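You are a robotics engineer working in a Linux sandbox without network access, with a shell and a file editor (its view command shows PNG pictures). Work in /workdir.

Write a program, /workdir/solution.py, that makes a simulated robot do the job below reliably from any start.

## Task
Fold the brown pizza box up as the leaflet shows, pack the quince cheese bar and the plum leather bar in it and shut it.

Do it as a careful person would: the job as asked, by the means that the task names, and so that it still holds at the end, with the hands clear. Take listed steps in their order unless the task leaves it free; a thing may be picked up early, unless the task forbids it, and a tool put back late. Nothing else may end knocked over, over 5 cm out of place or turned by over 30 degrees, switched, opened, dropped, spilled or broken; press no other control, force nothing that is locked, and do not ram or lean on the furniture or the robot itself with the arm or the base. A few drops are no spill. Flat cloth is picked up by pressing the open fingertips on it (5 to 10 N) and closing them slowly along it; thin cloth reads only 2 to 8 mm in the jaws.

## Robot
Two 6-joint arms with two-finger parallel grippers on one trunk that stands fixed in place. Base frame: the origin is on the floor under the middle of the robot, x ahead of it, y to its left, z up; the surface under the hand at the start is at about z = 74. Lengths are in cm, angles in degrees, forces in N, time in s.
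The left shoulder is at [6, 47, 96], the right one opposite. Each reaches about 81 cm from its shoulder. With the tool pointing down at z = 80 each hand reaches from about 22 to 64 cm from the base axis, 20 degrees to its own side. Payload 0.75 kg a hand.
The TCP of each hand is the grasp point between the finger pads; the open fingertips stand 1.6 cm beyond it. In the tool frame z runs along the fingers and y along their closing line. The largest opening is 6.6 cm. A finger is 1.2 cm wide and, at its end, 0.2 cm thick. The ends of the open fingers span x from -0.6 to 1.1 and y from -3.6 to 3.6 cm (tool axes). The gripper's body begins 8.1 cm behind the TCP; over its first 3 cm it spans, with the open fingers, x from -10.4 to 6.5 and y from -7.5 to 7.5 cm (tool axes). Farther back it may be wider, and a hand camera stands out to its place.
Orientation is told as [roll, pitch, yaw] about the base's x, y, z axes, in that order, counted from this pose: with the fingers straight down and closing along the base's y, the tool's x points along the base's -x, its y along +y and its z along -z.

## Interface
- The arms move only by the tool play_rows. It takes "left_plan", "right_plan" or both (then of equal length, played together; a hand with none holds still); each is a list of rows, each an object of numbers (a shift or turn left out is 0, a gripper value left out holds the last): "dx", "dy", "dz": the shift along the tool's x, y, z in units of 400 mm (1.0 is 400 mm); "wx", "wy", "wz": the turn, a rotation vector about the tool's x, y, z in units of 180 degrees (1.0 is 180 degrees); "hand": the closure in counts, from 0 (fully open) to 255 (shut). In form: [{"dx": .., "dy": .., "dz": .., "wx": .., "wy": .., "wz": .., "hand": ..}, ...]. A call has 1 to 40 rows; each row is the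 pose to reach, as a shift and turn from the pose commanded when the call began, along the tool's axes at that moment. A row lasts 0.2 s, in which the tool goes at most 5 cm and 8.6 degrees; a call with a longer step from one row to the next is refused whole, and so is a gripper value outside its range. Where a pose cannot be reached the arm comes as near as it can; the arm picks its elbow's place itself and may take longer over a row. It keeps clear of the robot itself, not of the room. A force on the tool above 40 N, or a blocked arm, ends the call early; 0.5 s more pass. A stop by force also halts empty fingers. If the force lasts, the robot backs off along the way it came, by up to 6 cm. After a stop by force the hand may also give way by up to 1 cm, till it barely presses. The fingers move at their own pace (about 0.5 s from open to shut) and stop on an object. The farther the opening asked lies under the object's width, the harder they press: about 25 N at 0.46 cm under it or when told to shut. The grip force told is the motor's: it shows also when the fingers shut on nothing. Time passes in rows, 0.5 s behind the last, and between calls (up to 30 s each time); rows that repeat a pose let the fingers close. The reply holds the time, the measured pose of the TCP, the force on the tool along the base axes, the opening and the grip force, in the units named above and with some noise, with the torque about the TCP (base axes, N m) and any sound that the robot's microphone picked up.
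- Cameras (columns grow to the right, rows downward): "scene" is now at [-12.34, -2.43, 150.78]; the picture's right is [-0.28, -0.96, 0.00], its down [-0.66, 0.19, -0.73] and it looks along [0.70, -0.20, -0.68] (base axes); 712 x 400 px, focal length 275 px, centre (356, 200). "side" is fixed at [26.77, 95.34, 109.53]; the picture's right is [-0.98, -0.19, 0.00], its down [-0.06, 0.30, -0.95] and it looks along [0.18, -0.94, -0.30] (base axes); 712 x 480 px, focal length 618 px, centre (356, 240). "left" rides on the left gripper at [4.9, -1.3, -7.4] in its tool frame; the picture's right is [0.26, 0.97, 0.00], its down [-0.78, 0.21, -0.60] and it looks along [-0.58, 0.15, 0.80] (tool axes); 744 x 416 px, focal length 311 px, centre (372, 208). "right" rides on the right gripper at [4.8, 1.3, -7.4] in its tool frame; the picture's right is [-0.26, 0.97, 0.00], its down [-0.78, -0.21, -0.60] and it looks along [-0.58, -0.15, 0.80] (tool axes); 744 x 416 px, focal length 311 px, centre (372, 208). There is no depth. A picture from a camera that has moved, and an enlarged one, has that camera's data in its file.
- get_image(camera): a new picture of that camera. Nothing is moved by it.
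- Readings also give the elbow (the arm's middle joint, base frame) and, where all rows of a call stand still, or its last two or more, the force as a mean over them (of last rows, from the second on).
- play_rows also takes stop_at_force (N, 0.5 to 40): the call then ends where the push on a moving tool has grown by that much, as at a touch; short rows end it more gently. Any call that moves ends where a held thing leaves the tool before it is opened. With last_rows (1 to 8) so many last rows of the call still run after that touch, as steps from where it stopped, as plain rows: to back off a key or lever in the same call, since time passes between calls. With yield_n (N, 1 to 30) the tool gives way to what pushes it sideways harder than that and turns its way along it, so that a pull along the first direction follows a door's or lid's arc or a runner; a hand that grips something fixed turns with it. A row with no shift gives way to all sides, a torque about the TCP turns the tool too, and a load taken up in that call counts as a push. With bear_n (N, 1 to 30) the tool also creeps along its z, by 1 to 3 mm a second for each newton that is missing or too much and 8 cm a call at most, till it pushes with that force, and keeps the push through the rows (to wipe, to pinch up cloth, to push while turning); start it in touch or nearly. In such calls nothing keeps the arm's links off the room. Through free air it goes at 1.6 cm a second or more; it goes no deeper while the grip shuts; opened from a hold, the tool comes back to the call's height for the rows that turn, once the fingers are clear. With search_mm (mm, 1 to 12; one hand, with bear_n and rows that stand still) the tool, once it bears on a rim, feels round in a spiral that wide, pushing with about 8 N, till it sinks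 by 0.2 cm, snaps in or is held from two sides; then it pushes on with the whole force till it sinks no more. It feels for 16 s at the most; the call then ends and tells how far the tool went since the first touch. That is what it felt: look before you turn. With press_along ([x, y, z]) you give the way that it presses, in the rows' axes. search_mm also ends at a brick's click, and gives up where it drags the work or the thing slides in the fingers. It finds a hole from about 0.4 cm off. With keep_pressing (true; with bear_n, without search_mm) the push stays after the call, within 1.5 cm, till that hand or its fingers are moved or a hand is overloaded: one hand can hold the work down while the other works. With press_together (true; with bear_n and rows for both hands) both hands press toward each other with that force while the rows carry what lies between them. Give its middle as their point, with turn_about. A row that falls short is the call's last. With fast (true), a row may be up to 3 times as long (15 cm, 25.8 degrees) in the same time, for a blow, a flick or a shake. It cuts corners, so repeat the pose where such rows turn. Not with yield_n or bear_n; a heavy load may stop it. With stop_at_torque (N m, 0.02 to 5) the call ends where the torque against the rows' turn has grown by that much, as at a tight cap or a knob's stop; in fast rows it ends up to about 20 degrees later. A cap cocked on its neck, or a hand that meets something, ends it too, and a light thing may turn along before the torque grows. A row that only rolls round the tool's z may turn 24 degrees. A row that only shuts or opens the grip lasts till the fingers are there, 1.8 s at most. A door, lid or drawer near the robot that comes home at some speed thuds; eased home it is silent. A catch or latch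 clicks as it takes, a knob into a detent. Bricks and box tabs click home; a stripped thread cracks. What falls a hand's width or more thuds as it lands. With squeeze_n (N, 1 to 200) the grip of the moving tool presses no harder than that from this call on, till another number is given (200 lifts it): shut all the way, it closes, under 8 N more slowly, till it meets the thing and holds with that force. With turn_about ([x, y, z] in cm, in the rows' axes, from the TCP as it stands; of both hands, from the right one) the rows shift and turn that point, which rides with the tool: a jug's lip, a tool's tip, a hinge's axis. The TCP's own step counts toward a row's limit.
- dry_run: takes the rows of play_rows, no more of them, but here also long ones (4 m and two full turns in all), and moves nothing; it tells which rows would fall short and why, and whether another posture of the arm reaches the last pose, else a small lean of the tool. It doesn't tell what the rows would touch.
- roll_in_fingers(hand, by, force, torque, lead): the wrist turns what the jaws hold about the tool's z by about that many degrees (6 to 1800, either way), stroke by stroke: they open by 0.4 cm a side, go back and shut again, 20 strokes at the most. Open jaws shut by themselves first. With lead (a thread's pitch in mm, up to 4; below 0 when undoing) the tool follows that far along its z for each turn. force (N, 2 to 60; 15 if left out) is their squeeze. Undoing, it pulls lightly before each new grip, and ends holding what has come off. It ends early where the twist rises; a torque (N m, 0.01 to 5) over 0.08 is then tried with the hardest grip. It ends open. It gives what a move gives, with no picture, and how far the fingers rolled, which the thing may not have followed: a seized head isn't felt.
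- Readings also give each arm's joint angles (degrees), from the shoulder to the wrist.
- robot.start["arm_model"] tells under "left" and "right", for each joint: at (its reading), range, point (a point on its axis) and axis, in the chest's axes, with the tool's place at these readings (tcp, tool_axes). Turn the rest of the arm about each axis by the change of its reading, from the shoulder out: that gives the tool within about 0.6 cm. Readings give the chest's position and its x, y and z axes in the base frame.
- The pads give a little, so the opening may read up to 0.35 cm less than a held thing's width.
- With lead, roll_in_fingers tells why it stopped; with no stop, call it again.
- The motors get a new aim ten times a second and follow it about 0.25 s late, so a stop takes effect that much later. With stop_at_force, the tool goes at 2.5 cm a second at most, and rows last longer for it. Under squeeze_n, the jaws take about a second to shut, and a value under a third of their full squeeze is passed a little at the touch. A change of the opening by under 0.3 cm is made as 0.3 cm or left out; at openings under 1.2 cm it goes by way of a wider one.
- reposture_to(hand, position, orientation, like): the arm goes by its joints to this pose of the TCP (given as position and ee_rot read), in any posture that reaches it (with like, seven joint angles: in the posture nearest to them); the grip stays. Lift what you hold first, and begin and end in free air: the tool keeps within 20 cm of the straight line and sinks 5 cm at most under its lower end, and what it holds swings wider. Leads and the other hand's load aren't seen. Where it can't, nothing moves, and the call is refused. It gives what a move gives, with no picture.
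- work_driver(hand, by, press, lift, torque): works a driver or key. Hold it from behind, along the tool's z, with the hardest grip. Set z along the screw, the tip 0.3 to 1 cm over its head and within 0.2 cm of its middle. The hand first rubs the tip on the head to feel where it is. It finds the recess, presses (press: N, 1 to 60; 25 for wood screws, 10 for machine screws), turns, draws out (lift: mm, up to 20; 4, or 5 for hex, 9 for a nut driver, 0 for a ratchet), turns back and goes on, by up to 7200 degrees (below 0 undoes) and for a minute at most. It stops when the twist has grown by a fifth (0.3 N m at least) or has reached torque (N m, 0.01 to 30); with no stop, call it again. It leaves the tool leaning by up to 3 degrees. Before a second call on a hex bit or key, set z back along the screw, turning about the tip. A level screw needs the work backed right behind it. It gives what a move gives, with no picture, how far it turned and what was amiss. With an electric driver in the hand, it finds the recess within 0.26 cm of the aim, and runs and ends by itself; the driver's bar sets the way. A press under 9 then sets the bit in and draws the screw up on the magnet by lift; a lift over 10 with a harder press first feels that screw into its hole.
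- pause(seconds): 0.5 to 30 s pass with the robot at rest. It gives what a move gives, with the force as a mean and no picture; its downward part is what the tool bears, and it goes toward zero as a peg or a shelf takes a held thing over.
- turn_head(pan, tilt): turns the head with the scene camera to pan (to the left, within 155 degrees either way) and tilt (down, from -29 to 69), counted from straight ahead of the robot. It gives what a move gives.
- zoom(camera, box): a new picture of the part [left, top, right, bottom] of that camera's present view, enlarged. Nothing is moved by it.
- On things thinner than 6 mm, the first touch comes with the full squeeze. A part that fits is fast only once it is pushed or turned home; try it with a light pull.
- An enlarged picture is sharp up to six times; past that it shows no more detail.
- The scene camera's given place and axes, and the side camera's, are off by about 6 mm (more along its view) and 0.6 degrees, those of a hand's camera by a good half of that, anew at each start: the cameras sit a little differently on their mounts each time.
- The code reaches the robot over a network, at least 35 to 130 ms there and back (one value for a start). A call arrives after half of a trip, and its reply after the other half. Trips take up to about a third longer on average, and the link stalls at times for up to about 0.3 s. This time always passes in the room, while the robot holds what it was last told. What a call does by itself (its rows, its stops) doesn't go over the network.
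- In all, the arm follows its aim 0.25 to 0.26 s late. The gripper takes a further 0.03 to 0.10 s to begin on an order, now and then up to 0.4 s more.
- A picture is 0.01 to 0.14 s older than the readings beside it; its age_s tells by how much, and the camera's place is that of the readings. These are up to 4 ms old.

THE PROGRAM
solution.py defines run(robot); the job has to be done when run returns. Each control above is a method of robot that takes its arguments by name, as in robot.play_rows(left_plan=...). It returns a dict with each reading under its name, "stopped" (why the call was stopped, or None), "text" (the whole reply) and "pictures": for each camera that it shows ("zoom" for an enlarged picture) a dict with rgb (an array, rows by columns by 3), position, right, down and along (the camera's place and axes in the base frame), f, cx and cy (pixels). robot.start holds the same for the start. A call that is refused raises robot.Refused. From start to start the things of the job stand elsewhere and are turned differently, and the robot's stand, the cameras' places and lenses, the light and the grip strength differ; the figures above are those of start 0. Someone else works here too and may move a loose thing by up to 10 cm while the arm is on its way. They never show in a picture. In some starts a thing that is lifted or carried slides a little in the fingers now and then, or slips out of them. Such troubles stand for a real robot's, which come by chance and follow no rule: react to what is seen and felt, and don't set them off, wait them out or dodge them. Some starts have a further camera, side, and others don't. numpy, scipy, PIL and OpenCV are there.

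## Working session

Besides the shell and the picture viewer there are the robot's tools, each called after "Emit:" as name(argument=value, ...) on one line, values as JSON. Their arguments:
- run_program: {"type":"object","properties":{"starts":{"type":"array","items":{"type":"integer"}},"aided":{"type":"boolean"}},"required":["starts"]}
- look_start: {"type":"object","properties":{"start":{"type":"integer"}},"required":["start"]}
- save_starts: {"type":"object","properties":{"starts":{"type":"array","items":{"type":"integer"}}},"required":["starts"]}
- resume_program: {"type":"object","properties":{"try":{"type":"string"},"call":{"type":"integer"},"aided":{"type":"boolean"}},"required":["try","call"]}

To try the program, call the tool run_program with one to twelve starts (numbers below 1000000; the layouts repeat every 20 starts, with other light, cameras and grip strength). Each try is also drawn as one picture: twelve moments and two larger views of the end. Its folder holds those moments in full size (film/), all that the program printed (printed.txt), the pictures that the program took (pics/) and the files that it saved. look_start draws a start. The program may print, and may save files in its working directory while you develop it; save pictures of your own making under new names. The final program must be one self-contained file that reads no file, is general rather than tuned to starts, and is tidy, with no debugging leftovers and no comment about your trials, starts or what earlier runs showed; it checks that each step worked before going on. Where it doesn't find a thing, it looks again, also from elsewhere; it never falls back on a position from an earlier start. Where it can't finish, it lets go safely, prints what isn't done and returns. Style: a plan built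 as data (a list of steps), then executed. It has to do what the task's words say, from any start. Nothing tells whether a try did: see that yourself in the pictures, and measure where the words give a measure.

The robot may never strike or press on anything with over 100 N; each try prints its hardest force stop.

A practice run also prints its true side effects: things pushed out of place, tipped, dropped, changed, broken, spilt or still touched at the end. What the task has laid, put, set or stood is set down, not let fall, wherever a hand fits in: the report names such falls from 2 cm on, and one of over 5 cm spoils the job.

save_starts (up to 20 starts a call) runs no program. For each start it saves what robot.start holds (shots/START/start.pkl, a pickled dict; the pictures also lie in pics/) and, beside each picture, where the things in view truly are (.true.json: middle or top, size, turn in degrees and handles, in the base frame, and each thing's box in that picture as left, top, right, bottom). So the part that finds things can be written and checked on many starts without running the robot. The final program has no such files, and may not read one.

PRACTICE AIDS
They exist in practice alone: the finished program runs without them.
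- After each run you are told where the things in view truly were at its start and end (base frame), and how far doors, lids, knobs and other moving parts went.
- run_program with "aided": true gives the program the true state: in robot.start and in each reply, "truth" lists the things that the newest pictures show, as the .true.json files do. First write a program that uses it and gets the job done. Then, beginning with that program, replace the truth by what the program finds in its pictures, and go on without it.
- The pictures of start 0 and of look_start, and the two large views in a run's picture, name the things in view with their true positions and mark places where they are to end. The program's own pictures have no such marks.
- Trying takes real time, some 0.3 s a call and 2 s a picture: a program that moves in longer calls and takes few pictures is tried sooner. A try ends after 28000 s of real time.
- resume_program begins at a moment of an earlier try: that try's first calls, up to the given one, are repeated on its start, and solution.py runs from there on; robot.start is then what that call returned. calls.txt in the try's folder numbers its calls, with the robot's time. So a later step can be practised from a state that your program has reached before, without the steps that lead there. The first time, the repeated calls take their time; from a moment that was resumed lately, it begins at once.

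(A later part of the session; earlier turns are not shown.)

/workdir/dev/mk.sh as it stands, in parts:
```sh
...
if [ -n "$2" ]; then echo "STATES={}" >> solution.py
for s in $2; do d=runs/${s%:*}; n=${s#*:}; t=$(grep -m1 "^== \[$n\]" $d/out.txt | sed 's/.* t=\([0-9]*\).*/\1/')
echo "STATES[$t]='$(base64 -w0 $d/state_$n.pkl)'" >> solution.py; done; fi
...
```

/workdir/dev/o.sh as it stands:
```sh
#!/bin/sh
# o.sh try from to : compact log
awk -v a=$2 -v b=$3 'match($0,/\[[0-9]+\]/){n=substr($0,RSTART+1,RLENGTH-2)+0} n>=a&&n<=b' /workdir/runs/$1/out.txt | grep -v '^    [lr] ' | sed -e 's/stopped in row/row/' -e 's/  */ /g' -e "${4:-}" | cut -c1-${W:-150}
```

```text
truly, at the start (base frame, cm): brown pizza box middle [30.2, 8.2, 74.1], turned 9.0 degrees; quince cheese bar middle [28.9, -15.8, 74.8], turned -88.0 degrees; brown pizza box inside top [30.2, 8.4, 74.3], turned 9.0 degrees; plum leather bar middle [44.4, -15.1, 74.8], turned 90.0 degrees; brown pizza box back wall middle [28.3, 19.6, 74.1], turned to -0.0 degrees (shut 90.0, open 0.0); brown pizza box right side middle [41.1, 10.0, 74.1], turned to -0.0 degrees (shut 90.0, open 0.0); brown pizza box right back ear middle [39.3, 21.1, 74.1], turned to 0.0 degrees (shut 90.0, open 0.0); brown pizza box left side middle [19.3, 6.4, 74.1], turned to -0.0 degrees (shut 90.0, open 0.0); brown pizza box front wall middle [32.0, -3.2, 74.1], turned to -0.0 degrees (shut 90.0, open 0.0); brown pizza box left back ear middle [17.5, 17.6, 74.1], turned to 0.0 degrees (shut 90.0, open 0.0); brown pizza box right front ear middle [42.9, -1.1, 74.1], turned to -0.0 degrees (shut 90.0, open 0.0); brown pizza box inner wall middle [33.1, -9.6, 74.1], turned to -0.0 degrees (shut 90.0, open 0.0); brown pizza box lid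 middle [26.6, 30.5, 74.1], turned to 0.0 degrees (shut 90.0, open 0.0); brown pizza box wall top middle [32.6, -6.4, 74.1], turned to -0.0 degrees (shut 90.0, open 0.0); brown pizza box right lid wing middle [36.3, 32.5, 74.1], turned to 0.0 degrees (shut 90.0, open 0.0); brown pizza box left front ear middle [21.1, -4.7, 74.1], turned to -0.0 degrees (shut 90.0, open 0.0)
truly, at the end (base frame, cm): brown pizza box middle [34.8, -1.3, 74.2], turned -1.0 degrees; quince cheese bar middle [49.3, -33.5, 74.8], turned -90.0 degrees; brown pizza box inside top [34.8, -1.1, 74.3], turned -1.0 degrees; plum leather bar middle [55.3, -17.4, 74.8], turned -2.0 degrees; brown pizza box lid flap middle [35.6, 31.9, 74.2], turned to 0.6 degrees (shut 90.0, open 0.0); brown pizza box left lid wing middle [25.4, 21.9, 74.2], turned to 0.1 degrees (shut 90.0, open 0.0); brown pizza box lid middle [35.4, 21.3, 74.1], turned to 0.0 degrees (shut 90.0, open 0.0); brown pizza box wall top middle [34.6, -13.6, 79.1], turned to 35.6 degrees (shut 90.0, open 0.0); brown pizza box right lid wing middle [45.3, 21.4, 74.2], turned to 0.1 degrees (shut 90.0, open 0.0); brown pizza box inner wall middle [34.6, -10.9, 80.4], turned to 72.2 degrees (shut 90.0, open 0.0); brown pizza box front wall middle [34.6, -11.8, 76.4], turned to 51.9 degrees (shut 90.0, open 0.0); brown pizza box left front ear middle [29.2, -9.6, 77.2], turned to 88.7 degrees (shut 90.0, open 0.0); pizza box leaflet middle [63.3, 35.4, 87.3], turned -74.0 degrees; brown pizza box right front ear middle [40.2, -9.8, 77.4], turned to 88.2 degrees (shut 90.0, open 0.0); brown pizza box back wall middle [35.1, 10.3, 74.2], turned to -0.0 degrees (shut 90.0, open 0.0); brown pizza box left back ear middle [29.6, 7.4, 77.2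], turned to 85.0 degrees (shut 90.0, open 0.0)
truly, parts that move: brown pizza box back wall turns from 90 (shut) to 0 (open) degrees: -0 at the start, -2.8 to 1.7 on the way, -0 at the end; brown pizza box right side turns from 90 (shut) to 0 (open) degrees: -0 at the start, -0 to 148 on the way, 87.6 at the end; brown pizza box right back ear turns from 90 (shut) to 0 (open) degrees: 0 at the start, -24.5 to 172 on the way, 86 at the end; brown pizza box left side turns from 90 (shut) to 0 (open) degrees: -0 at the start, -0 to 150.4 on the way, 87.6 at the end; brown pizza box front wall turns from 90 (shut) to 0 (open) degrees: -0 at the start, -3.6 to 91 on the way, 51.9 at the end; brown pizza box left back ear turns from 90 (shut) to 0 (open) degrees: 0 at the start, -31.4 to 172 on the way, 85 at the end; brown pizza box right front ear turns from 90 (shut) to 0 (open) degrees: -0 at the start, -24.4 to 172 on the way, 88.2 at the end; brown pizza box inner wall turns from 90 (shut) to 0 (open) degrees: -0 at the start, -0 to 120.7 on the way, 72.2 at the end
[567] Could not roll the front wall over the ears and lock its tabs at this go: stopped in row 2 (right hand): the force on the tool pas
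[633] Not done: roll the front wall over the ears and lock its tabs; fold the back wall up; fold the near wing; fold the far wing; fold

start 38: the program ran to its end; ended at 1235 s after 658 calls; force stops 1, the hardest at 42 N; side effects: none; picture: runs/081_start38/film.png
truly, at the start (base frame, cm): brown pizza box middle [33.3, 12.9, 74.1], turned 30.0 degrees; quince cheese bar middle [22.6, -12.4, 74.8], turned 47.0 degrees; brown pizza box inside top [33.2, 13.1, 74.3], turned 30.0 degrees; plum leather bar middle [38.1, -17.1, 74.8], turned -174.0 degrees; brown pizza box right side middle [42.9, 18.4, 74.1], turned to -0.0 degrees (shut 90.0, open 0.0); brown pizza box right back ear middle [37.3, 28.2, 74.1], turned to 0.0 degrees (shut 90.0, open 0.0); brown pizza box back wall middle [27.6, 23.0, 74.1], turned to -0.0 degrees (shut 90.0, open 0.0); brown pizza box right front ear middle [48.5, 8.6, 74.1], turned to -0.0 degrees (shut 90.0, open 0.0); brown pizza box front wall middle [39.0, 2.8, 74.1], turned to -0.0 degrees (shut 90.0, open 0.0); brown pizza box left side middle [23.7, 7.4, 74.1], turned to -0.0 degrees (shut 90.0, open 0.0); pizza box leaflet middle [62.8, 24.6, 87.3], turned -80.0 degrees; brown pizza box wall top middle [40.6, 0.0, 74.1], turned to -0.0 degrees (shut 90.0, open 0.0); brown pizza box left back ear middle [18.1, 17.2, 74.1], turned to 0.0 degrees (shut 90.0, open 0.0); brown pizza box right lid wing middle [30.6, 37.8, 74.1], turned to 0.0 degrees (shut 90.0, open 0.0); brown pizza box lid middle [22.1, 32.6, 74.1], turned to 0.0 degrees (shut 90.0, open 0.0); brown pizza box inner wall middle [42.2, -2.8, 74.1], turned to -0.0 degrees (shut 90.0, open 0.0)
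truly, at the end (base frame, cm): brown pizza box middle [35.2, -12.7, 74.1], turned 2.0 degrees; quince cheese bar middle [38.0, -12.0, 75.1], turned 3.0 degrees; brown pizza box inside top [35.2, -12.5, 74.3], turned 2.0 degrees; plum leather bar middle [32.3, -12.7, 75.1], turned 3.0 degrees; brown pizza box wall top middle [35.6, -21.0, 80.0], turned to 81.7 degrees (shut 90.0, open 0.0); brown pizza box left front ear middle [30.3, -21.2, 77.1], turned to 89.6 degrees (shut 90.0, open 0.0); brown pizza box front wall middle [35.6, -21.3, 77.1], turned to 89.6 degrees (shut 90.0, open 0.0); brown pizza box lid flap middle [35.5, -20.2, 77.7], turned to 88.4 degrees (shut 90.0, open 0.0); brown pizza box inner wall middle [35.6, -20.6, 77.2], turned to 97.5 degrees (shut 90.0, open 0.0); brown pizza box right front ear middle [40.8, -20.8, 77.1], turned to 89.6 degrees (shut 90.0, open 0.0); brown pizza box lid middle [35.2, -11.9, 80.1], turned to 91.3 degrees (shut 90.0, open 0.0); brown pizza box left lid wing middle [27.8, -12.6, 77.8], turned to 97.8 degrees (shut 90.0, open 0.0); brown pizza box left side middle [27.0, -13.0, 77.1], turned to 89.3 degrees (shut 90.0, open 0.0); brown pizza box right lid wing middle [42.7, -12.0, 77.8], turned to 96.0 degrees (shut 90.0, open 0.0); brown pizza box right side middle [43.4, -12.3, 77.1], turned to 89.3 degrees (shut 90.0, open 0.0); pizza box leaflet middle [62.8, 24.6, 87.3], turned -80.0 degrees
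truly, parts that move: brown pizza box right side turns from 90 (shut) to 0 (open) degrees: -0 at the start, -0 to 151.1 on the way, 89.3 at the end; brown pizza box right back ear turns from 90 (shut) to 0 (open) degrees: 0 at the start, -34.2 to 172 on the way, 91.5 at the end; brown pizza box back wall turns from 90 (shut) to 0 (open) degrees: -0 at the start, -2.6 to 90.4 on the way, 87.9 at the end; brown pizza box right front ear turns from 90 (shut) to 0 (open) degrees: -0 at the start, -33.9 to 172 on the way, 89.6 at the end; brown pizza box front wall turns from 90 (shut) to 0 (open) degrees: -0 at the start, -1.3 to 90.4 on the way, 89.6 at the end; brown pizza box left side turns from 90 (shut) to 0 (open) degrees: -0 at the start, -0.1 to 153.1 on the way, 89.3 at the end; brown pizza box wall top turns from 90 (shut) to 0 (open) degrees: -0 at the start, -0.3 to 97 on the way, 81.7 at the end; brown pizza box left back ear turns from 90 (shut) to 0 (open) degrees: 0 at the start, -42 to 172 on the way, 90.7 at the end
[658] The box is folded, packed and shut.

start 20: the program ran to its end; ended at 1237 s after 630 calls; force stops 0; side effects: none; picture: runs/081_start20/film.png
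truly, at the start (base frame, cm): brown pizza box middle [42.2, 10.4, 74.1], turned -10.0 degrees; quince cheese bar middle [37.3, -24.0, 74.8], turned -64.0 degrees; brown pizza box inside top [42.2, 10.5, 74.3], turned -10.0 degrees; plum leather bar middle [63.2, -18.3, 74.8], turned -99.0 degrees; brown pizza box left side middle [31.3, 12.3, 74.1], turned to -0.0 degrees (shut 90.0, open 0.0); brown pizza box back wall middle [44.2, 21.8, 74.1], turned to -0.0 degrees (shut 90.0, open 0.0); brown pizza box left back ear middle [33.3, 23.4, 74.1], turned to 0.0 degrees (shut 90.0, open 0.0); brown pizza box front wall middle [40.1, -1.0, 74.1], turned to -0.0 degrees (shut 90.0, open 0.0); brown pizza box right side middle [53.1, 8.4, 74.1], turned to -0.0 degrees (shut 90.0, open 0.0); brown pizza box left front ear middle [29.3, 1.3, 74.1], turned to -0.0 degrees (shut 90.0, open 0.0); brown pizza box right back ear middle [55.0, 19.5, 74.1], turned to 0.0 degrees (shut 90.0, open 0.0); brown pizza box wall top middle [39.5, -4.2, 74.1], turned to -0.0 degrees (shut 90.0, open 0.0); brown pizza box right front ear middle [51.0, -2.7, 74.1], turned to -0.0 degrees (shut 90.0, open 0.0); brown pizza box inner wall middle [39.0, -7.4, 74.1], turned to -0.0 degrees (shut 90.0, open 0.0); brown pizza box lid middle [46.2, 32.6, 74.1], turned to 0.0 degrees (shut 90.0, open 0.0); brown pizza box left lid wing middle [36.5, 34.8, 74.1], turned to 0.0 degrees (shut 90.0, open 0.0)
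truly, at the end (base frame, cm): brown pizza box middle [35.4, -4.1, 74.2], turned -1.0 degrees; quince cheese bar middle [47.2, -35.6, 74.8], turned -1.0 degrees; brown pizza box inside top [35.5, -3.9, 74.3], turned -1.0 degrees; plum leather bar middle [63.2, -18.3, 74.8], turned -99.0 degrees; brown pizza box lid flap middle [36.1, 29.1, 74.2], turned to 0.4 degrees (shut 90.0, open 0.0); brown pizza box wall top middle [35.2, -16.3, 79.1], turned to 37.5 degrees (shut 90.0, open 0.0); brown pizza box inner wall middle [35.3, -13.6, 80.3], turned to 71.7 degrees (shut 90.0, open 0.0); brown pizza box left lid wing middle [25.9, 19.1, 74.2], turned to 0.1 degrees (shut 90.0, open 0.0); brown pizza box lid middle [35.9, 18.6, 74.1], turned to 0.0 degrees (shut 90.0, open 0.0); brown pizza box front wall middle [35.2, -14.5, 76.4], turned to 51.7 degrees (shut 90.0, open 0.0); brown pizza box left front ear middle [29.8, -12.3, 77.3], turned to 88.7 degrees (shut 90.0, open 0.0); brown pizza box right lid wing middle [45.9, 18.7, 74.2], turned to 0.1 degrees (shut 90.0, open 0.0); brown pizza box right front ear middle [40.8, -12.6, 77.4], turned to 88.0 degrees (shut 90.0, open 0.0); brown pizza box back wall middle [35.7, 7.5, 74.2], turned to -0.0 degrees (shut 90.0, open 0.0); brown pizza box left back ear middle [30.2, 4.6, 77.3], turned to 85.4 degrees (shut 90.0, open 0.0); brown pizza box left side middle [27.1, -3.9, 77.1], turned to 85.6 degrees (shut 90.0, open 0.0)
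truly, parts that move: brown pizza box left side turns from 90 (shut) to 0 (open) degrees: -0 at the start, -0 to 150.2 on the way, 85.6 at the end; brown pizza box back wall turns from 90 (shut) to 0 (open) degrees: -0 at the start, -3.2 to 0.9 on the way, -0 at the end; brown pizza box left back ear turns from 90 (shut) to 0 (open) degrees: 0 at the start, -30.5 to 172 on the way, 85.4 at the end; brown pizza box front wall turns from 90 (shut) to 0 (open) degrees: -0 at the start, -1.6 to 90.9 on the way, 51.7 at the end; brown pizza box right side turns from 90 (shut) to 0 (open) degrees: -0 at the start, -0 to 148.2 on the way, 87.9 at the end; brown pizza box left front ear turns from 90 (shut) to 0 (open) degrees: -0 at the start, -30.3 to 172 on the way, 88.7 at the end; brown pizza box right back ear turns from 90 (shut) to 0 (open) degrees: 0 at the start, -24.9 to 172 on the way, 85.9 at the end; brown pizza box wall top turns from 90 (shut) to 0 (open) degrees: -0 at the start, -0.2 to 71.7 on the way, 37.5 at the end
[630] Not done: roll the front wall over the ears and lock its tabs; fold the back wall up; fold the near wing; fold the far wing; fold

start 34: the program ran to its end; ended at 1252 s after 632 calls; force stops 0; side effects: none; picture: runs/081_start34/film.png
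truly, at the start (base frame, cm): brown pizza box middle [39.4, 14.0, 74.1], turned 30.0 degrees; quince cheese bar middle [35.9, -14.3, 74.8], turned -106.0 degrees; brown pizza box inside top [39.4, 14.1, 74.3], turned 30.0 degrees; plum leather bar middle [52.2, -21.8, 74.8], turned 103.0 degrees; brown pizza box left side middle [29.9, 8.4, 74.1], turned to -0.0 degrees (shut 90.0, open 0.0); brown pizza box left front ear middle [35.6, -1.3, 74.1], turned to -0.0 degrees (shut 90.0, open 0.0); brown pizza box left back ear middle [24.2, 18.1, 74.1], turned to 0.0 degrees (shut 90.0, open 0.0); brown pizza box front wall middle [45.3, 4.0, 74.1], turned to -0.0 degrees (shut 90.0, open 0.0); brown pizza box back wall middle [33.6, 24.0, 74.1], turned to -0.0 degrees (shut 90.0, open 0.0); brown pizza box wall top middle [46.9, 1.2, 74.1], turned to -0.0 degrees (shut 90.0, open 0.0); brown pizza box right side middle [49.0, 19.6, 74.1], turned to -0.0 degrees (shut 90.0, open 0.0); brown pizza box inner wall middle [48.5, -1.6, 74.1], turned to -0.0 degrees (shut 90.0, open 0.0); brown pizza box right front ear middle [54.7, 9.8, 74.1], turned to -0.0 degrees (shut 90.0, open 0.0); brown pizza box right back ear middle [43.3, 29.3, 74.1], turned to 0.0 degrees (shut 90.0, open 0.0); brown pizza box left lid wing middle [19.2, 28.8, 74.1], turned to 0.0 degrees (shut 90.0, open 0.0); brown pizza box lid middle [28.0, 33.5, 74.1], turned to 0.0 degrees (shut 90.0, open 0.0)
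truly, at the end (base frame, cm): brown pizza box middle [34.8, -12.7, 74.1], turned 4.0 degrees; quince cheese bar middle [38.1, -12.4, 75.1], turned 4.0 degrees; brown pizza box inside top [34.8, -12.6, 74.3], turned 4.0 degrees; plum leather bar middle [32.4, -13.0, 75.1], turned 4.0 degrees; brown pizza box wall top middle [35.4, -21.1, 80.0], turned to 82.6 degrees (shut 90.0, open 0.0); brown pizza box left front ear middle [30.2, -21.4, 77.1], turned to 89.6 degrees (shut 90.0, open 0.0); brown pizza box front wall middle [35.5, -21.4, 77.1], turned to 89.6 degrees (shut 90.0, open 0.0); brown pizza box lid flap middle [35.4, -20.3, 77.7], turned to 89.2 degrees (shut 90.0, open 0.0); brown pizza box inner wall middle [35.4, -20.7, 77.2], turned to 96.6 degrees (shut 90.0, open 0.0); brown pizza box right front ear middle [40.7, -20.7, 77.1], turned to 89.6 degrees (shut 90.0, open 0.0); brown pizza box lid middle [34.8, -12.1, 80.1], turned to 90.6 degrees (shut 90.0, open 0.0); brown pizza box left lid wing middle [27.3, -13.0, 77.8], turned to 95.5 degrees (shut 90.0, open 0.0); brown pizza box left side middle [26.6, -13.3, 77.1], turned to 89.2 degrees (shut 90.0, open 0.0); brown pizza box right lid wing middle [42.2, -11.9, 77.8], turned to 96.3 degrees (shut 90.0, open 0.0); brown pizza box right side middle [43.0, -12.1, 77.1], turned to 89.2 degrees (shut 90.0, open 0.0); brown pizza box left back ear middle [29.0, -4.8, 77.1], turned to 90.3 degrees (shut 90.0, open 0.0)
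truly, parts that move: brown pizza box left side turns from 90 (shut) to 0 (open) degrees: -0 at the start, -0 to 150.3 on the way, 89.2 at the end; brown pizza box left front ear turns from 90 (shut) to 0 (open) degrees: -0 at the start, -30.5 to 172 on the way, 89.6 at the end; brown pizza box left back ear turns from 90 (shut) to 0 (open) degrees: 0 at the start, -30.6 to 172 on the way, 90.3 at the end; brown pizza box front wall turns from 90 (shut) to 0 (open) degrees: -0 at the start, -2.2 to 90.4 on the way, 89.6 at the end; brown pizza box back wall turns from 90 (shut) to 0 (open) degrees: -0 at the start, -2.5 to 90.5 on the way, 88.5 at the end; brown pizza box wall top turns from 90 (shut) to 0 (open) degrees: -0 at the start, -0.3 to 97.1 on the way, 82.6 at the end; brown pizza box right side turns from 90 (shut) to 0 (open) degrees: -0 at the start, -0 to 151 on the way, 89.2 at the end; brown pizza box inner wall turns from 90 (shut) to 0 (open) degrees: -0 at the start, -0 to 107.9 on the way, 96.6 at the end
[632] The box is folded, packed and shut.

start 36: the program ran to its end; ended at 1219 s after 635 calls; force stops 1, the hardest at 40 N; side effects: none; picture: runs/081_start36/film.png
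truly, at the start (base frame, cm): brown pizza box middle [32.2, 7.8, 74.1], turned 18.0 degrees; quince cheese bar middle [57.9, -11.2, 74.8], turned -58.0 degrees; brown pizza box inside top [32.1, 8.0, 74.3], turned 18.0 degrees; plum leather bar middle [41.0, -17.9, 74.8], turned -20.0 degrees; brown pizza box right side middle [42.7, 11.2, 74.1], turned to -0.0 degrees (shut 90.0, open 0.0); brown pizza box back wall middle [28.6, 18.8, 74.1], turned to -0.0 degrees (shut 90.0, open 0.0); brown pizza box inner wall middle [37.7, -9.4, 74.1], turned to -0.0 degrees (shut 90.0, open 0.0); brown pizza box right back ear middle [39.2, 21.9, 74.1], turned to 0.0 degrees (shut 90.0, open 0.0); brown pizza box left side middle [21.6, 4.4, 74.1], turned to -0.0 degrees (shut 90.0, open 0.0); brown pizza box wall top middle [36.7, -6.3, 74.1], turned to -0.0 degrees (shut 90.0, open 0.0); brown pizza box front wall middle [35.7, -3.2, 74.1], turned to -0.0 degrees (shut 90.0, open 0.0); brown pizza box left back ear middle [18.2, 15.1, 74.1], turned to 0.0 degrees (shut 90.0, open 0.0); brown pizza box right front ear middle [46.2, 0.5, 74.1], turned to -0.0 degrees (shut 90.0, open 0.0); brown pizza box left front ear middle [25.1, -6.3, 74.1], turned to -0.0 degrees (shut 90.0, open 0.0); brown pizza box lid middle [25.2, 29.3, 74.1], turned to 0.0 degrees (shut 90.0, open 0.0); brown pizza box right lid wing middle [34.6, 32.7, 74.1], turned to 0.0 degrees (shut 90.0, open 0.0)
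truly, at the end (base frame, cm): brown pizza box middle [35.2, -0.5, 74.2], turned -1.0 degrees; quince cheese bar middle [57.9, -11.2, 74.8], turned -58.0 degrees; brown pizza box inside top [35.2, -0.3, 74.3], turned -1.0 degrees; plum leather bar middle [49.9, -33.1, 74.8], turned -92.0 degrees; brown pizza box lid flap middle [36.0, 32.7, 74.2], turned to 1.2 degrees (shut 90.0, open 0.0); brown pizza box left lid wing middle [25.8, 22.7, 74.2], turned to 0.3 degrees (shut 90.0, open 0.0); brown pizza box lid middle [35.7, 22.2, 74.1], turned to 0.0 degrees (shut 90.0, open 0.0); brown pizza box wall top middle [35.0, -12.7, 79.1], turned to 33.6 degrees (shut 90.0, open 0.0); brown pizza box right lid wing middle [45.7, 22.3, 74.2], turned to 0.1 degrees (shut 90.0, open 0.0); brown pizza box inner wall middle [35.0, -10.1, 80.5], turned to 72.7 degrees (shut 90.0, open 0.0); brown pizza box front wall middle [35.0, -10.9, 76.4], turned to 51.7 degrees (shut 90.0, open 0.0); brown pizza box left front ear middle [29.6, -8.7, 77.3], turned to 88.5 degrees (shut 90.0, open 0.0); brown pizza box left back ear middle [29.9, 8.6, 77.3], turned to 76.8 degrees (shut 90.0, open 0.0); brown pizza box back wall middle [35.5, 11.1, 74.2], turned to -0.0 degrees (shut 90.0, open 0.0); brown pizza box right front ear middle [40.6, -9.0, 77.4], turned to 88.4 degrees (shut 90.0, open 0.0); brown pizza box right back ear middle [41.0, 8.0, 77.4], turned to 84.6 degrees (shut 90.0, open 0.0)
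truly, parts that move: brown pizza box right side turns from 90 (shut) to 0 (open) degrees: -0 at the start, -0 to 148.3 on the way, 87.7 at the end; brown pizza box back wall turns from 90 (shut) to 0 (open) degrees: -0 at the start, -2.5 to 0.5 on the way, -0 at the end; brown pizza box inner wall turns from 90 (shut) to 0 (open) degrees: -0 at the start, -0 to 120.9 on the way, 72.7 at the end; brown pizza box right back ear turns from 90 (shut) to 0 (open) degrees: 0 at the start, -25.4 to 172 on the way, 84.6 at the end; brown pizza box left side turns from 90 (shut) to 0 (open) degrees: -0 at the start, -0 to 149.8 on the way, 87.7 at the end; brown pizza box wall top turns from 90 (shut) to 0 (open) degrees: -0 at the start, -0.3 to 61.3 on the way, 33.6 at the end; brown pizza box front wall turns from 90 (shut) to 0 (open) degrees: -0 at the start, -3.9 to 91.1 on the way, 51.7 at the end; brown pizza box left back ear turns from 90 (shut) to 0 (open) degrees: 0 at the start, -29.5 to 172 on the way, 76.8 at the end
[566] Could not roll the front wall over the ears and lock its tabs at this go: stopped in row 2 (right hand): the force on the tool pas
[635] Not done: roll the front wall over the ears and lock its tabs; fold the back wall up; fold the near wing; fold the far wing; fold

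start 25: the program ran to its end; ended at 1257 s after 643 calls; force stops 0; side effects: none; picture: runs/081_start25/film.png
truly, at the start (base frame, cm): brown pizza box middle [44.6, 8.8, 74.1], turned -21.0 degrees; quince cheese bar middle [42.1, -19.7, 74.8], turned 64.0 degrees; brown pizza box inside top [44.7, 8.9, 74.3], turned -21.0 degrees; plum leather bar middle [56.0, -16.8, 74.8], turned 120.0 degrees; brown pizza box left side middle [34.3, 12.8, 74.1], turned to -0.0 degrees (shut 90.0, open 0.0); brown pizza box left front ear middle [30.2, 2.3, 74.1], turned to -0.0 degrees (shut 90.0, open 0.0); brown pizza box front wall middle [40.4, -2.0, 74.1], turned to -0.0 degrees (shut 90.0, open 0.0); brown pizza box wall top middle [39.2, -5.0, 74.1], turned to -0.0 degrees (shut 90.0, open 0.0); brown pizza box inner wall middle [38.1, -8.0, 74.1], turned to -0.0 degrees (shut 90.0, open 0.0); brown pizza box left back ear middle [38.4, 23.3, 74.1], turned to 0.0 degrees (shut 90.0, open 0.0); brown pizza box back wall middle [48.8, 19.6, 74.1], turned to -0.0 degrees (shut 90.0, open 0.0); brown pizza box right side middle [54.9, 4.8, 74.1], turned to -0.0 degrees (shut 90.0, open 0.0); brown pizza box right front ear middle [50.8, -5.7, 74.1], turned to -0.0 degrees (shut 90.0, open 0.0); brown pizza box right back ear middle [59.0, 15.3, 74.1], turned to 0.0 degrees (shut 90.0, open 0.0); brown pizza box left lid wing middle [43.7, 33.8, 74.1], turned to 0.0 degrees (shut 90.0, open 0.0); brown pizza box lid middle [52.9, 29.9, 74.1], turned to 0.0 degrees (shut 90.0, open 0.0)
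truly, at the end (base frame, cm): brown pizza box middle [35.3, -12.9, 74.1], turned 4.0 degrees; quince cheese bar middle [38.4, -12.3, 75.1], turned -174.0 degrees; brown pizza box inside top [35.3, -12.7, 74.3], turned 4.0 degrees; plum leather bar middle [32.3, -12.5, 75.1], turned -176.0 degrees; brown pizza box wall top middle [35.8, -21.2, 80.0], turned to 83.0 degrees (shut 90.0, open 0.0); brown pizza box left front ear middle [30.6, -21.6, 77.1], turned to 89.6 degrees (shut 90.0, open 0.0); brown pizza box front wall middle [35.8, -21.5, 77.1], turned to 89.6 degrees (shut 90.0, open 0.0); brown pizza box lid flap middle [35.8, -20.4, 77.8], turned to 88.8 degrees (shut 90.0, open 0.0); brown pizza box inner wall middle [35.8, -20.8, 77.2], turned to 96.2 degrees (shut 90.0, open 0.0); brown pizza box right front ear middle [41.1, -20.9, 77.1], turned to 89.6 degrees (shut 90.0, open 0.0); brown pizza box lid middle [35.2, -12.2, 80.1], turned to 91.0 degrees (shut 90.0, open 0.0); brown pizza box left lid wing middle [27.7, -13.1, 77.8], turned to 92.3 degrees (shut 90.0, open 0.0); brown pizza box left side middle [27.1, -13.4, 77.1], turned to 89.1 degrees (shut 90.0, open 0.0); brown pizza box right lid wing middle [42.8, -12.1, 77.8], turned to 94.2 degrees (shut 90.0, open 0.0); brown pizza box right side middle [43.4, -12.3, 77.1], turned to 89.1 degrees (shut 90.0, open 0.0); brown pizza box left back ear middle [29.5, -4.9, 77.1], turned to 90.0 degrees (shut 90.0, open 0.0)
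truly, parts that move: brown pizza box left side turns from 90 (shut) to 0 (open) degrees: -0 at the start, -0 to 153.3 on the way, 89.1 at the end; brown pizza box left front ear turns from 90 (shut) to 0 (open) degrees: -0 at the start, -42.2 to 172 on the way, 89.6 at the end; brown pizza box front wall turns from 90 (shut) to 0 (open) degrees: -0 at the start, -3.1 to 90.4 on the way, 89.6 at the end; brown pizza box wall top turns from 90 (shut) to 0 (open) degrees: -0 at the start, -0.3 to 96.3 on the way, 83 at the end; brown pizza box inner wall turns from 90 (shut) to 0 (open) degrees: -0 at the start, -0 to 108.4 on the way, 96.2 at the end; brown pizza box left back ear turns from 90 (shut) to 0 (open) degrees: 0 at the start, -42.5 to 172 on the way, 90 at the end; brown pizza box back wall turns from 90 (shut) to 0 (open) degrees: -0 at the start, -2.4 to 90.5 on the way, 88.1 at the end; brown pizza box right side turns from 90 (shut) to 0 (open) degrees: -0 at the start, -0 to 150.5 on the way, 89.1 at the end
[643] The box is folded, packed and shut.

start 33: the program ran to its end; ended at 1198 s after 626 calls; force stops 1, the hardest at 40 N; side effects: none; picture: runs/081_start33/film.png
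truly, at the start (base frame, cm): brown pizza box middle [46.0, 1.3, 74.1], turned -4.0 degrees; quince cheese bar middle [31.7, -21.9, 74.8], turned 4.0 degrees; brown pizza box inside top [46.0, 1.5, 74.3], turned -4.0 degrees; plum leather bar middle [54.9, -30.7, 74.8], turned 13.0 degrees; brown pizza box left back ear middle [35.7, 13.2, 74.1], turned to 0.0 degrees (shut 90.0, open 0.0); brown pizza box left side middle [35.0, 2.0, 74.1], turned to -0.0 degrees (shut 90.0, open 0.0); brown pizza box back wall middle [46.7, 12.8, 74.1], turned to -0.0 degrees (shut 90.0, open 0.0); brown pizza box left lid wing middle [37.5, 24.9, 74.1], turned to 0.0 degrees (shut 90.0, open 0.0); brown pizza box left front ear middle [34.2, -9.2, 74.1], turned to -0.0 degrees (shut 90.0, open 0.0); brown pizza box lid middle [47.5, 23.9, 74.1], turned to 0.0 degrees (shut 90.0, open 0.0); brown pizza box front wall middle [45.3, -10.3, 74.1], turned to -0.0 degrees (shut 90.0, open 0.0); brown pizza box right back ear middle [57.8, 11.8, 74.1], turned to 0.0 degrees (shut 90.0, open 0.0); brown pizza box right side middle [57.0, 0.6, 74.1], turned to -0.0 degrees (shut 90.0, open 0.0); brown pizza box inner wall middle [44.8, -16.7, 74.1], turned to -0.0 degrees (shut 90.0, open 0.0); brown pizza box wall top middle [45.0, -13.5, 74.1], turned to -0.0 degrees (shut 90.0, open 0.0); brown pizza box right lid wing middle [57.4, 23.6, 74.1], turned to 0.0 degrees (shut 90.0, open 0.0)
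truly, at the end (base frame, cm): brown pizza box middle [34.8, -12.6, 74.1], turned 3.0 degrees; quince cheese bar middle [37.8, -12.5, 75.1], turned -177.0 degrees; brown pizza box inside top [34.7, -12.4, 74.3], turned 3.0 degrees; plum leather bar middle [31.9, -12.6, 75.1], turned 3.0 degrees; brown pizza box wall top middle [35.3, -20.9, 80.0], turned to 83.3 degrees (shut 90.0, open 0.0); brown pizza box left front ear middle [30.0, -21.2, 77.1], turned to 89.6 degrees (shut 90.0, open 0.0); brown pizza box front wall middle [35.3, -21.2, 77.1], turned to 89.6 degrees (shut 90.0, open 0.0); brown pizza box lid flap middle [35.2, -20.1, 77.6], turned to 88.1 degrees (shut 90.0, open 0.0); brown pizza box inner wall middle [35.2, -20.5, 77.2], turned to 95.9 degrees (shut 90.0, open 0.0); brown pizza box right front ear middle [40.5, -20.6, 77.1], turned to 89.6 degrees (shut 90.0, open 0.0); brown pizza box lid middle [34.7, -11.9, 80.0], turned to 91.7 degrees (shut 90.0, open 0.0); brown pizza box left lid wing middle [27.1, -12.7, 77.8], turned to 92.1 degrees (shut 90.0, open 0.0); brown pizza box left side middle [26.6, -13.1, 77.1], turned to 89.3 degrees (shut 90.0, open 0.0); brown pizza box right lid wing middle [42.3, -11.8, 77.8], turned to 93.1 degrees (shut 90.0, open 0.0); brown pizza box right side middle [42.9, -12.1, 77.1], turned to 89.3 degrees (shut 90.0, open 0.0); brown pizza box left back ear middle [29.0, -4.6, 77.1], turned to 90.0 degrees (shut 90.0, open 0.0)
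truly, parts that move: brown pizza box left back ear turns from 90 (shut) to 0 (open) degrees: 0 at the start, -29.2 to 172 on the way, 90 at the end; brown pizza box left side turns from 90 (shut) to 0 (open) degrees: -0 at the start, -0 to 149.8 on the way, 89.3 at the end; brown pizza box back wall turns from 90 (shut) to 0 (open) degrees: -0 at the start, -2.4 to 90.5 on the way, 87.8 at the end; brown pizza box left lid wing turns from 90 (shut) to 0 (open) degrees: 0 at the start, 0 to 172 on the way, 92.1 at the end; brown pizza box left front ear turns from 90 (shut) to 0 (open) degrees: -0 at the start, -29.1 to 172 on the way, 89.6 at the end; brown pizza box lid turns from 90 (shut) to 0 (open) degrees: 0 at the start, -1.6 to 91.7 on the way, 91.7 at the end; brown pizza box front wall turns from 90 (shut) to 0 (open) degrees: -0 at the start, -4 to 90.4 on the way, 89.6 at the end; brown pizza box right back ear turns from 90 (shut) to 0 (open) degrees: 0 at the start, -32.3 to 172 on the way, 91.4 at the end
[626] The box is folded, packed and shut.
```

```bash
cd /workdir
for s in 22 30 38 34 25 33 27 32 37 20 36; do echo "-- $s"; grep -E "crushed" runs/081_start$s/out.txt | sed -e 's/ e [-0-9.,]*//; s/@.*//; s/[lr]:e [-0-9.,]* //; s/ o[0-9.]* |//; s/[FN][BF]E=[-0-9]* //g' | tr -d '\n' | cut -c1-230; echo; grep -m1 "== .*roll the" runs/081_start$s/out.txt | sed 's/roll the.*tabs//' | cut -c1-120;  grep -m2 -E "risen|tucked" runs/081_start$s/out.txt | sed 's/[FN]BE=[-0-9]* //g' | cut -c1-130; done
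```

```text
-- 22
  [195] crushed 0 a152 t43 F 7,-3,19 FaS=151   [306] crushed 0 a149 t39 F -14,-7,25 FaS=84 NS=150 

== [424]  t=812 | FBE=93 FFE=92 FaS=86 IW=15 NBE=92 NFE=92 NS=85 @36.2,0.9 1 t0
  [435] risen r:e 0.4,-0.1,-0.0 F -4,-6,9 o2.69 | FFE=90 FaS=87 FW=88 IW=58 NFE=90 NS=87 WT=68 @36.2,1.2 2 t0
  [439] tucked r:e 0.1,0.2,-0.0 F -1,-4,5 o2.66 | FFE=90 FaS=89 FW=89 IW=66 NFE=90 NS=89 WT=89 @36.2,1.3 1 t0
-- 30
  [165] crushed 0 a151 t43 F 7,-0,19 FaS=151   [270] crushed 0 a151 t39 F -13,-4,22 FaS=85 NS=152 

== [400]  t=760 | FBE=93 FFE=93 FaS=86 IW=12 NBE=92 NFE=93 NS=88 @36.1,0.9 2 t0
  [411] risen r:e 0.3,-0.2,0.1 F -6,-6,7 o2.83 | FFE=89 FaS=89 FW=86 IW=33 NFE=90 NS=89 WT=84 @36.0,1.0 2 t0
  [415] tucked r:e -0.1,0.1,0.1 F -6,-7,6 o2.8 | FFE=90 FaS=90 FW=89 IW=54 NFE=90 NS=90 WT=97 @36.0,1.0 2 t0
-- 38
  [196] crushed 0 a151 t43 F 9,-6,20 FaS=151   [290] crushed 0 a151 t39 F -13,-6,24 FaS=85 NS=153 

== [425]  t=784 | FBE=92 FFE=93 FaS=86 IW=14 NBE=92 NFE=92 NS=86 @36.3,1.2 2 t0
  [436] risen r:e 0.1,-0.1,0.4 F -5,-6,10 o2.68 | FFE=92 FaS=88 FW=86 IW=36 NFE=89 NS=87 WT=77 @36.2,1.4 2 t0
  [440] tucked r:e 0.1,-0.1,0.4 F -7,-10,7 o2.68 | FFE=90 FaS=90 FW=89 IW=54 NFE=90 NS=90 WT=97 @36.2,1.2 2 t0
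-- 34
  [199] crushed 0 a150 t43 F 10,-7,20 FaS=151   [291] crushed 0 a149 t39 F -14,-7,24 FaS=85 NS=150 

== [417]  t=805 | FBE=93 FFE=93 FaS=86 IW=14 NBE=92 NFE=93 NS=87 @35.0,1.1 1 t0
  [429] risen r:e 0.2,0.0,-0.1 F -5,-7,8 o2.84 | FFE=91 FaS=88 FW=88 IW=42 NFE=91 NS=88 WT=81 @35.0,1.3 1 t0
  [433] tucked r:e 0.1,0.1,0.2 F -6,-10,6 o2.75 | FFE=90 FaS=90 FW=89 IW=54 NFE=90 NS=90 WT=97 @35.0,1.2 1 t0
-- 25
  [249] crushed 0 a151 t43 F 7,-1,21 FaS=150   [337] crushed 0 a150 t39 F -14,-4,26 FaS=84 NS=153 

== [464]  t=883 | FBE=92 FFE=92 FaS=85 IW=14 NBE=93 NFE=93 NS=88 @35.2,0.7 1 t0
  [475] risen r:e 0.3,0.0,-0.0 F -6,-6,7 o2.83 | FFE=89 FaS=88 FW=87 IW=38 NFE=90 NS=88 WT=83 @35.3,0.9 1 t0
  [479] tucked r:e 0.0,0.2,0.1 F -6,-7,5 o2.78 | FFE=90 FaS=90 FW=89 IW=56 NFE=90 NS=90 WT=96 @35.2,0.9 1 t0
-- 33
  [228] crushed 0 a151 t43 F 7,-3,20 FaS=150   [321] crushed 0 a149 t39 F -12,-4,22 FaS=84 NS=150 

== [446]  t=825 | FBE=92 FFE=92 FaS=86 IW=15 NBE=92 NFE=92 NS=86 @35.4,0.8 0 t0
  [456] risen r:e 0.3,0.0,0.1 F -1,-2,8 o2.72 | FFE=90 FaS=88 FW=88 IW=38 NFE=90 NS=88 WT=83 @35.4,1.0 0 t0
  [460] tucked r:e 0.1,0.1,0.1 F -6,-9,6 o2.6 | FFE=90 FaS=90 FW=89 IW=58 NFE=90 NS=90 WT=96 @35.4,1.0 0 t0
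-- 27
  [204] crushed 0 a150 t43 F 8,-2,22 FaS=150   [295] crushed 0 a149 t39 F -14,-6,24 FaS=83 NS=150 

== [434]  t=815 | FBE=92 FFE=93 FaS=84 IW=22 NBE=92 NFE=92 NS=86 @35.9,1.3 1 t0
  [446] risen r:e 0.3,-0.1,-0.2 F -5,-6,7 o2.7 | FFE=90 FaS=86 FW=89 IW=123 NFE=90 NS=86 WT=12 @35.8,1.4 1 t0
  [450] tucked r:e 0.3,0.1,0.5 F -8,-13,15 o2.73 | FFE=90 FaS=87 FW=90 IW=130 NFE=90 NS=87 WT=18 @35.8,1.3 0 t0
-- 32
  [217] crushed 0 a150 t43 F 9,-6,20 FaS=148   [324] crushed 0 a149 t39 F -9,-1,22 FaS=82 NS=150 

== [444]  t=844 | FBE=93 FFE=93 FaS=83 IW=10 NBE=92 NFE=93 NS=86 @36.3,0.7 2 t0
  [456] risen r:e 0.4,0.1,0.8 F -10,-12,20 o2.77 | FFE=97 FaS=84 FW=91 IW=48 NFE=104 NS=86 WT=54 @36.3,0.9 2 t0
  [460] tucked r:e 0.4,-0.1,-0.1 F -7,-9,6 o2.73 | FFE=90 FaS=87 FW=89 IW=92 NFE=90 NS=87 WT=64 @36.2,0.7 2 t0
-- 37
  [206] crushed 0 a150 t44 F 8,-7,19 FaS=148   [292] crushed 0 a149 t39 F -9,-3,23 FaS=82 NS=150 

== [420]  t=774 | FBE=92 FFE=93 FaS=83 IW=14 NBE=92 NFE=92 NS=86 @35.6,0.6 1 t0
  [433] risen r:e 0.4,0.4,0.7 F -6,-7,13 o2.86 | FFE=97 FaS=84 FW=91 IW=50 NFE=101 NS=86 WT=54 @35.5,0.9 1 t0
  [437] tucked r:e -0.1,0.2,-0.1 F -6,-7,4 o2.66 | FFE=90 FaS=87 FW=89 IW=91 NFE=90 NS=87 WT=64 @35.5,0.9 1 t0
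-- 20
  [186] crushed 0 a150 t44 F 7,-4,20 FaS=148   [297] crushed 0 a149 t39 F -13,-4,24 FaS=82 NS=150 

== [424]  t=806 | FBE=92 FFE=93 FaS=83 IW=15 NBE=92 NFE=92 NS=86 @35.1,0.3 0 t0
  [435] risen r:e 0.2,0.2,0.7 F -6,-5,12 o2.81 | FFE=96 FaS=84 FW=91 IW=49 NFE=98 NS=85 WT=55 @35.1,0.5 0 t0
  [439] tucked r:e -0.0,-0.0,0.3 F -7,-9,5 o2.7 | FFE=90 FaS=87 FW=88 IW=86 NFE=90 NS=87 WT=68 @35.1,0.4 0 t0
-- 36
  [179] crushed 0 a150 t43 F 8,-5,19 FaS=148   [273] crushed 0 a149 t39 F -11,-2,22 FaS=82 NS=150 

== [401]  t=752 | FBE=92 FFE=93 FaS=83 IW=14 NBE=93 NFE=93 NS=86 @35.8,0.8 1 t0
  [413] risen r:e 0.4,0.2,0.7 F -7,-7,15 o2.84 | FFE=96 FaS=84 FW=91 IW=55 NFE=98 NS=85 WT=52 @35.8,1.0 1 t0
  [417] tucked r:e 0.0,0.3,0.0 F -7,-8,5 o2.8 | FFE=90 FaS=86 FW=89 IW=100 NFE=90 NS=86 WT=53 @35.8,1.0 1 t0
```

```bash
cd /workdir; W=130 sh dev/o.sh 081_start24 100 215 | grep -v "^==" 
```

```text
 [107] bite l:e -0.1,0.3,-0.2 F 3,-2,8 o5.14 | @33.3,1.9 2 t0
 [109] fold l:e -0.2,0.1,-0.1 F -4,6,6 o5.14 | FaS=27 @33.2,1.9 3 t0
 [114] look 32.4,1.8,3.0 err 0.0,0.1,-0.0 mis 0.000 FaS=26
 [123] bite l:e 0.1,0.1,0.0 F 9,-10,3 o5.59 | FaS=25 @33.1,1.9 3 t0
 [124] fold l:e 0.1,0.3,-0.1 F 6,-5,18 o4.87 | FaS=74 @32.8,2.0 4 t0
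 [128] look 31.7,2.0,4.1 err -0.0,0.1,0.0 mis 0.000 FaS=33
 [134] bite l:e 0.1,0.1,-0.0 F 9,-10,5 o5.59 | FaS=32 @32.4,2.1 4 t0
 [135] fold l:e 0.2,0.3,-0.0 F 6,-3,20 o4.47 | FaS=82 @31.9,2.2 5 t0
 [139] look 30.8,2.1,4.8 err 0.0,0.1,-0.0 mis 0.000 FaS=44
 [146] bite l:e -0.0,0.0,-0.0 F 5,-6,5 o5.23 | FaS=44 @31.7,2.2 5 t0
 [147] fold l:e -0.1,0.4,-0.3 F 3,-2,21 o3.23 | FaS=107 @31.6,2.4 6 t0
 [151] look 30.5,2.3,5.7 err 0.0,0.1,-0.0 mis 0.000 FaS=58
 [160] bite l:e -0.0,0.1,-0.0 F 6,-8,3 o5.29 | FaS=62 @31.4,2.4 5 t0
 [161] fold l:e 0.3,0.3,-0.1 F -5,10,17 o2.23 | FaS=101 @31.1,2.5 6 t0
 [165] look 29.8,2.3,6.0 err 0.0,0.1,-0.0 mis 0.000 FaS=58
 [171] dragged l:e 0.1,0.4,-0.1 F -15,6,18 o6.59 r:e 0.0,0.2,-0.0 F -10,-4,14 o6.59 | FaS=56 @33.2,2.1 5 t0
 [175] look 32.6,2.1,4.8 err 0.0,0.1,0.0 mis 0.001 
 [182] bite l:e -0.0,-0.0,-0.0 F 6,-9,2 o5.42 | FaS=61 @33.4,2.3 5 t0
 [183] fold l:e 0.2,0.2,-0.1 F -3,7,14 o2.18 | FaS=104 @33.1,2.4 5 t0
 [187] look 31.9,2.3,5.1 err 0.0,0.0,-0.0 mis 0.000 FaS=58
 [195] bite l:e -0.0,0.1,-0.0 F 9,-11,3 o5.44 | FaS=61 @32.7,2.4 5 t0
 [196] fold l:e 0.1,0.4,-0.1 F 1,-0,15 o2.33 | FaS=99 @32.3,2.6 6 t0
 [200] look 31.0,2.4,5.7 err 0.0,0.0,-0.0 mis 0.000 FaS=58
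 [209] bite l:e 0.3,0.2,-0.0 F 9,-11,2 o5.31 | FaS=59 @31.8,2.4 6 t0
 [210] fold l:e 0.3,0.4,-0.1 F -3,8,15 o2.21 | FaS=104 @31.7,2.6 6 t0
 [214] look 30.3,2.4,6.1 err 0.0,0.1,-0.0 mis 0.000 FaS=58
```

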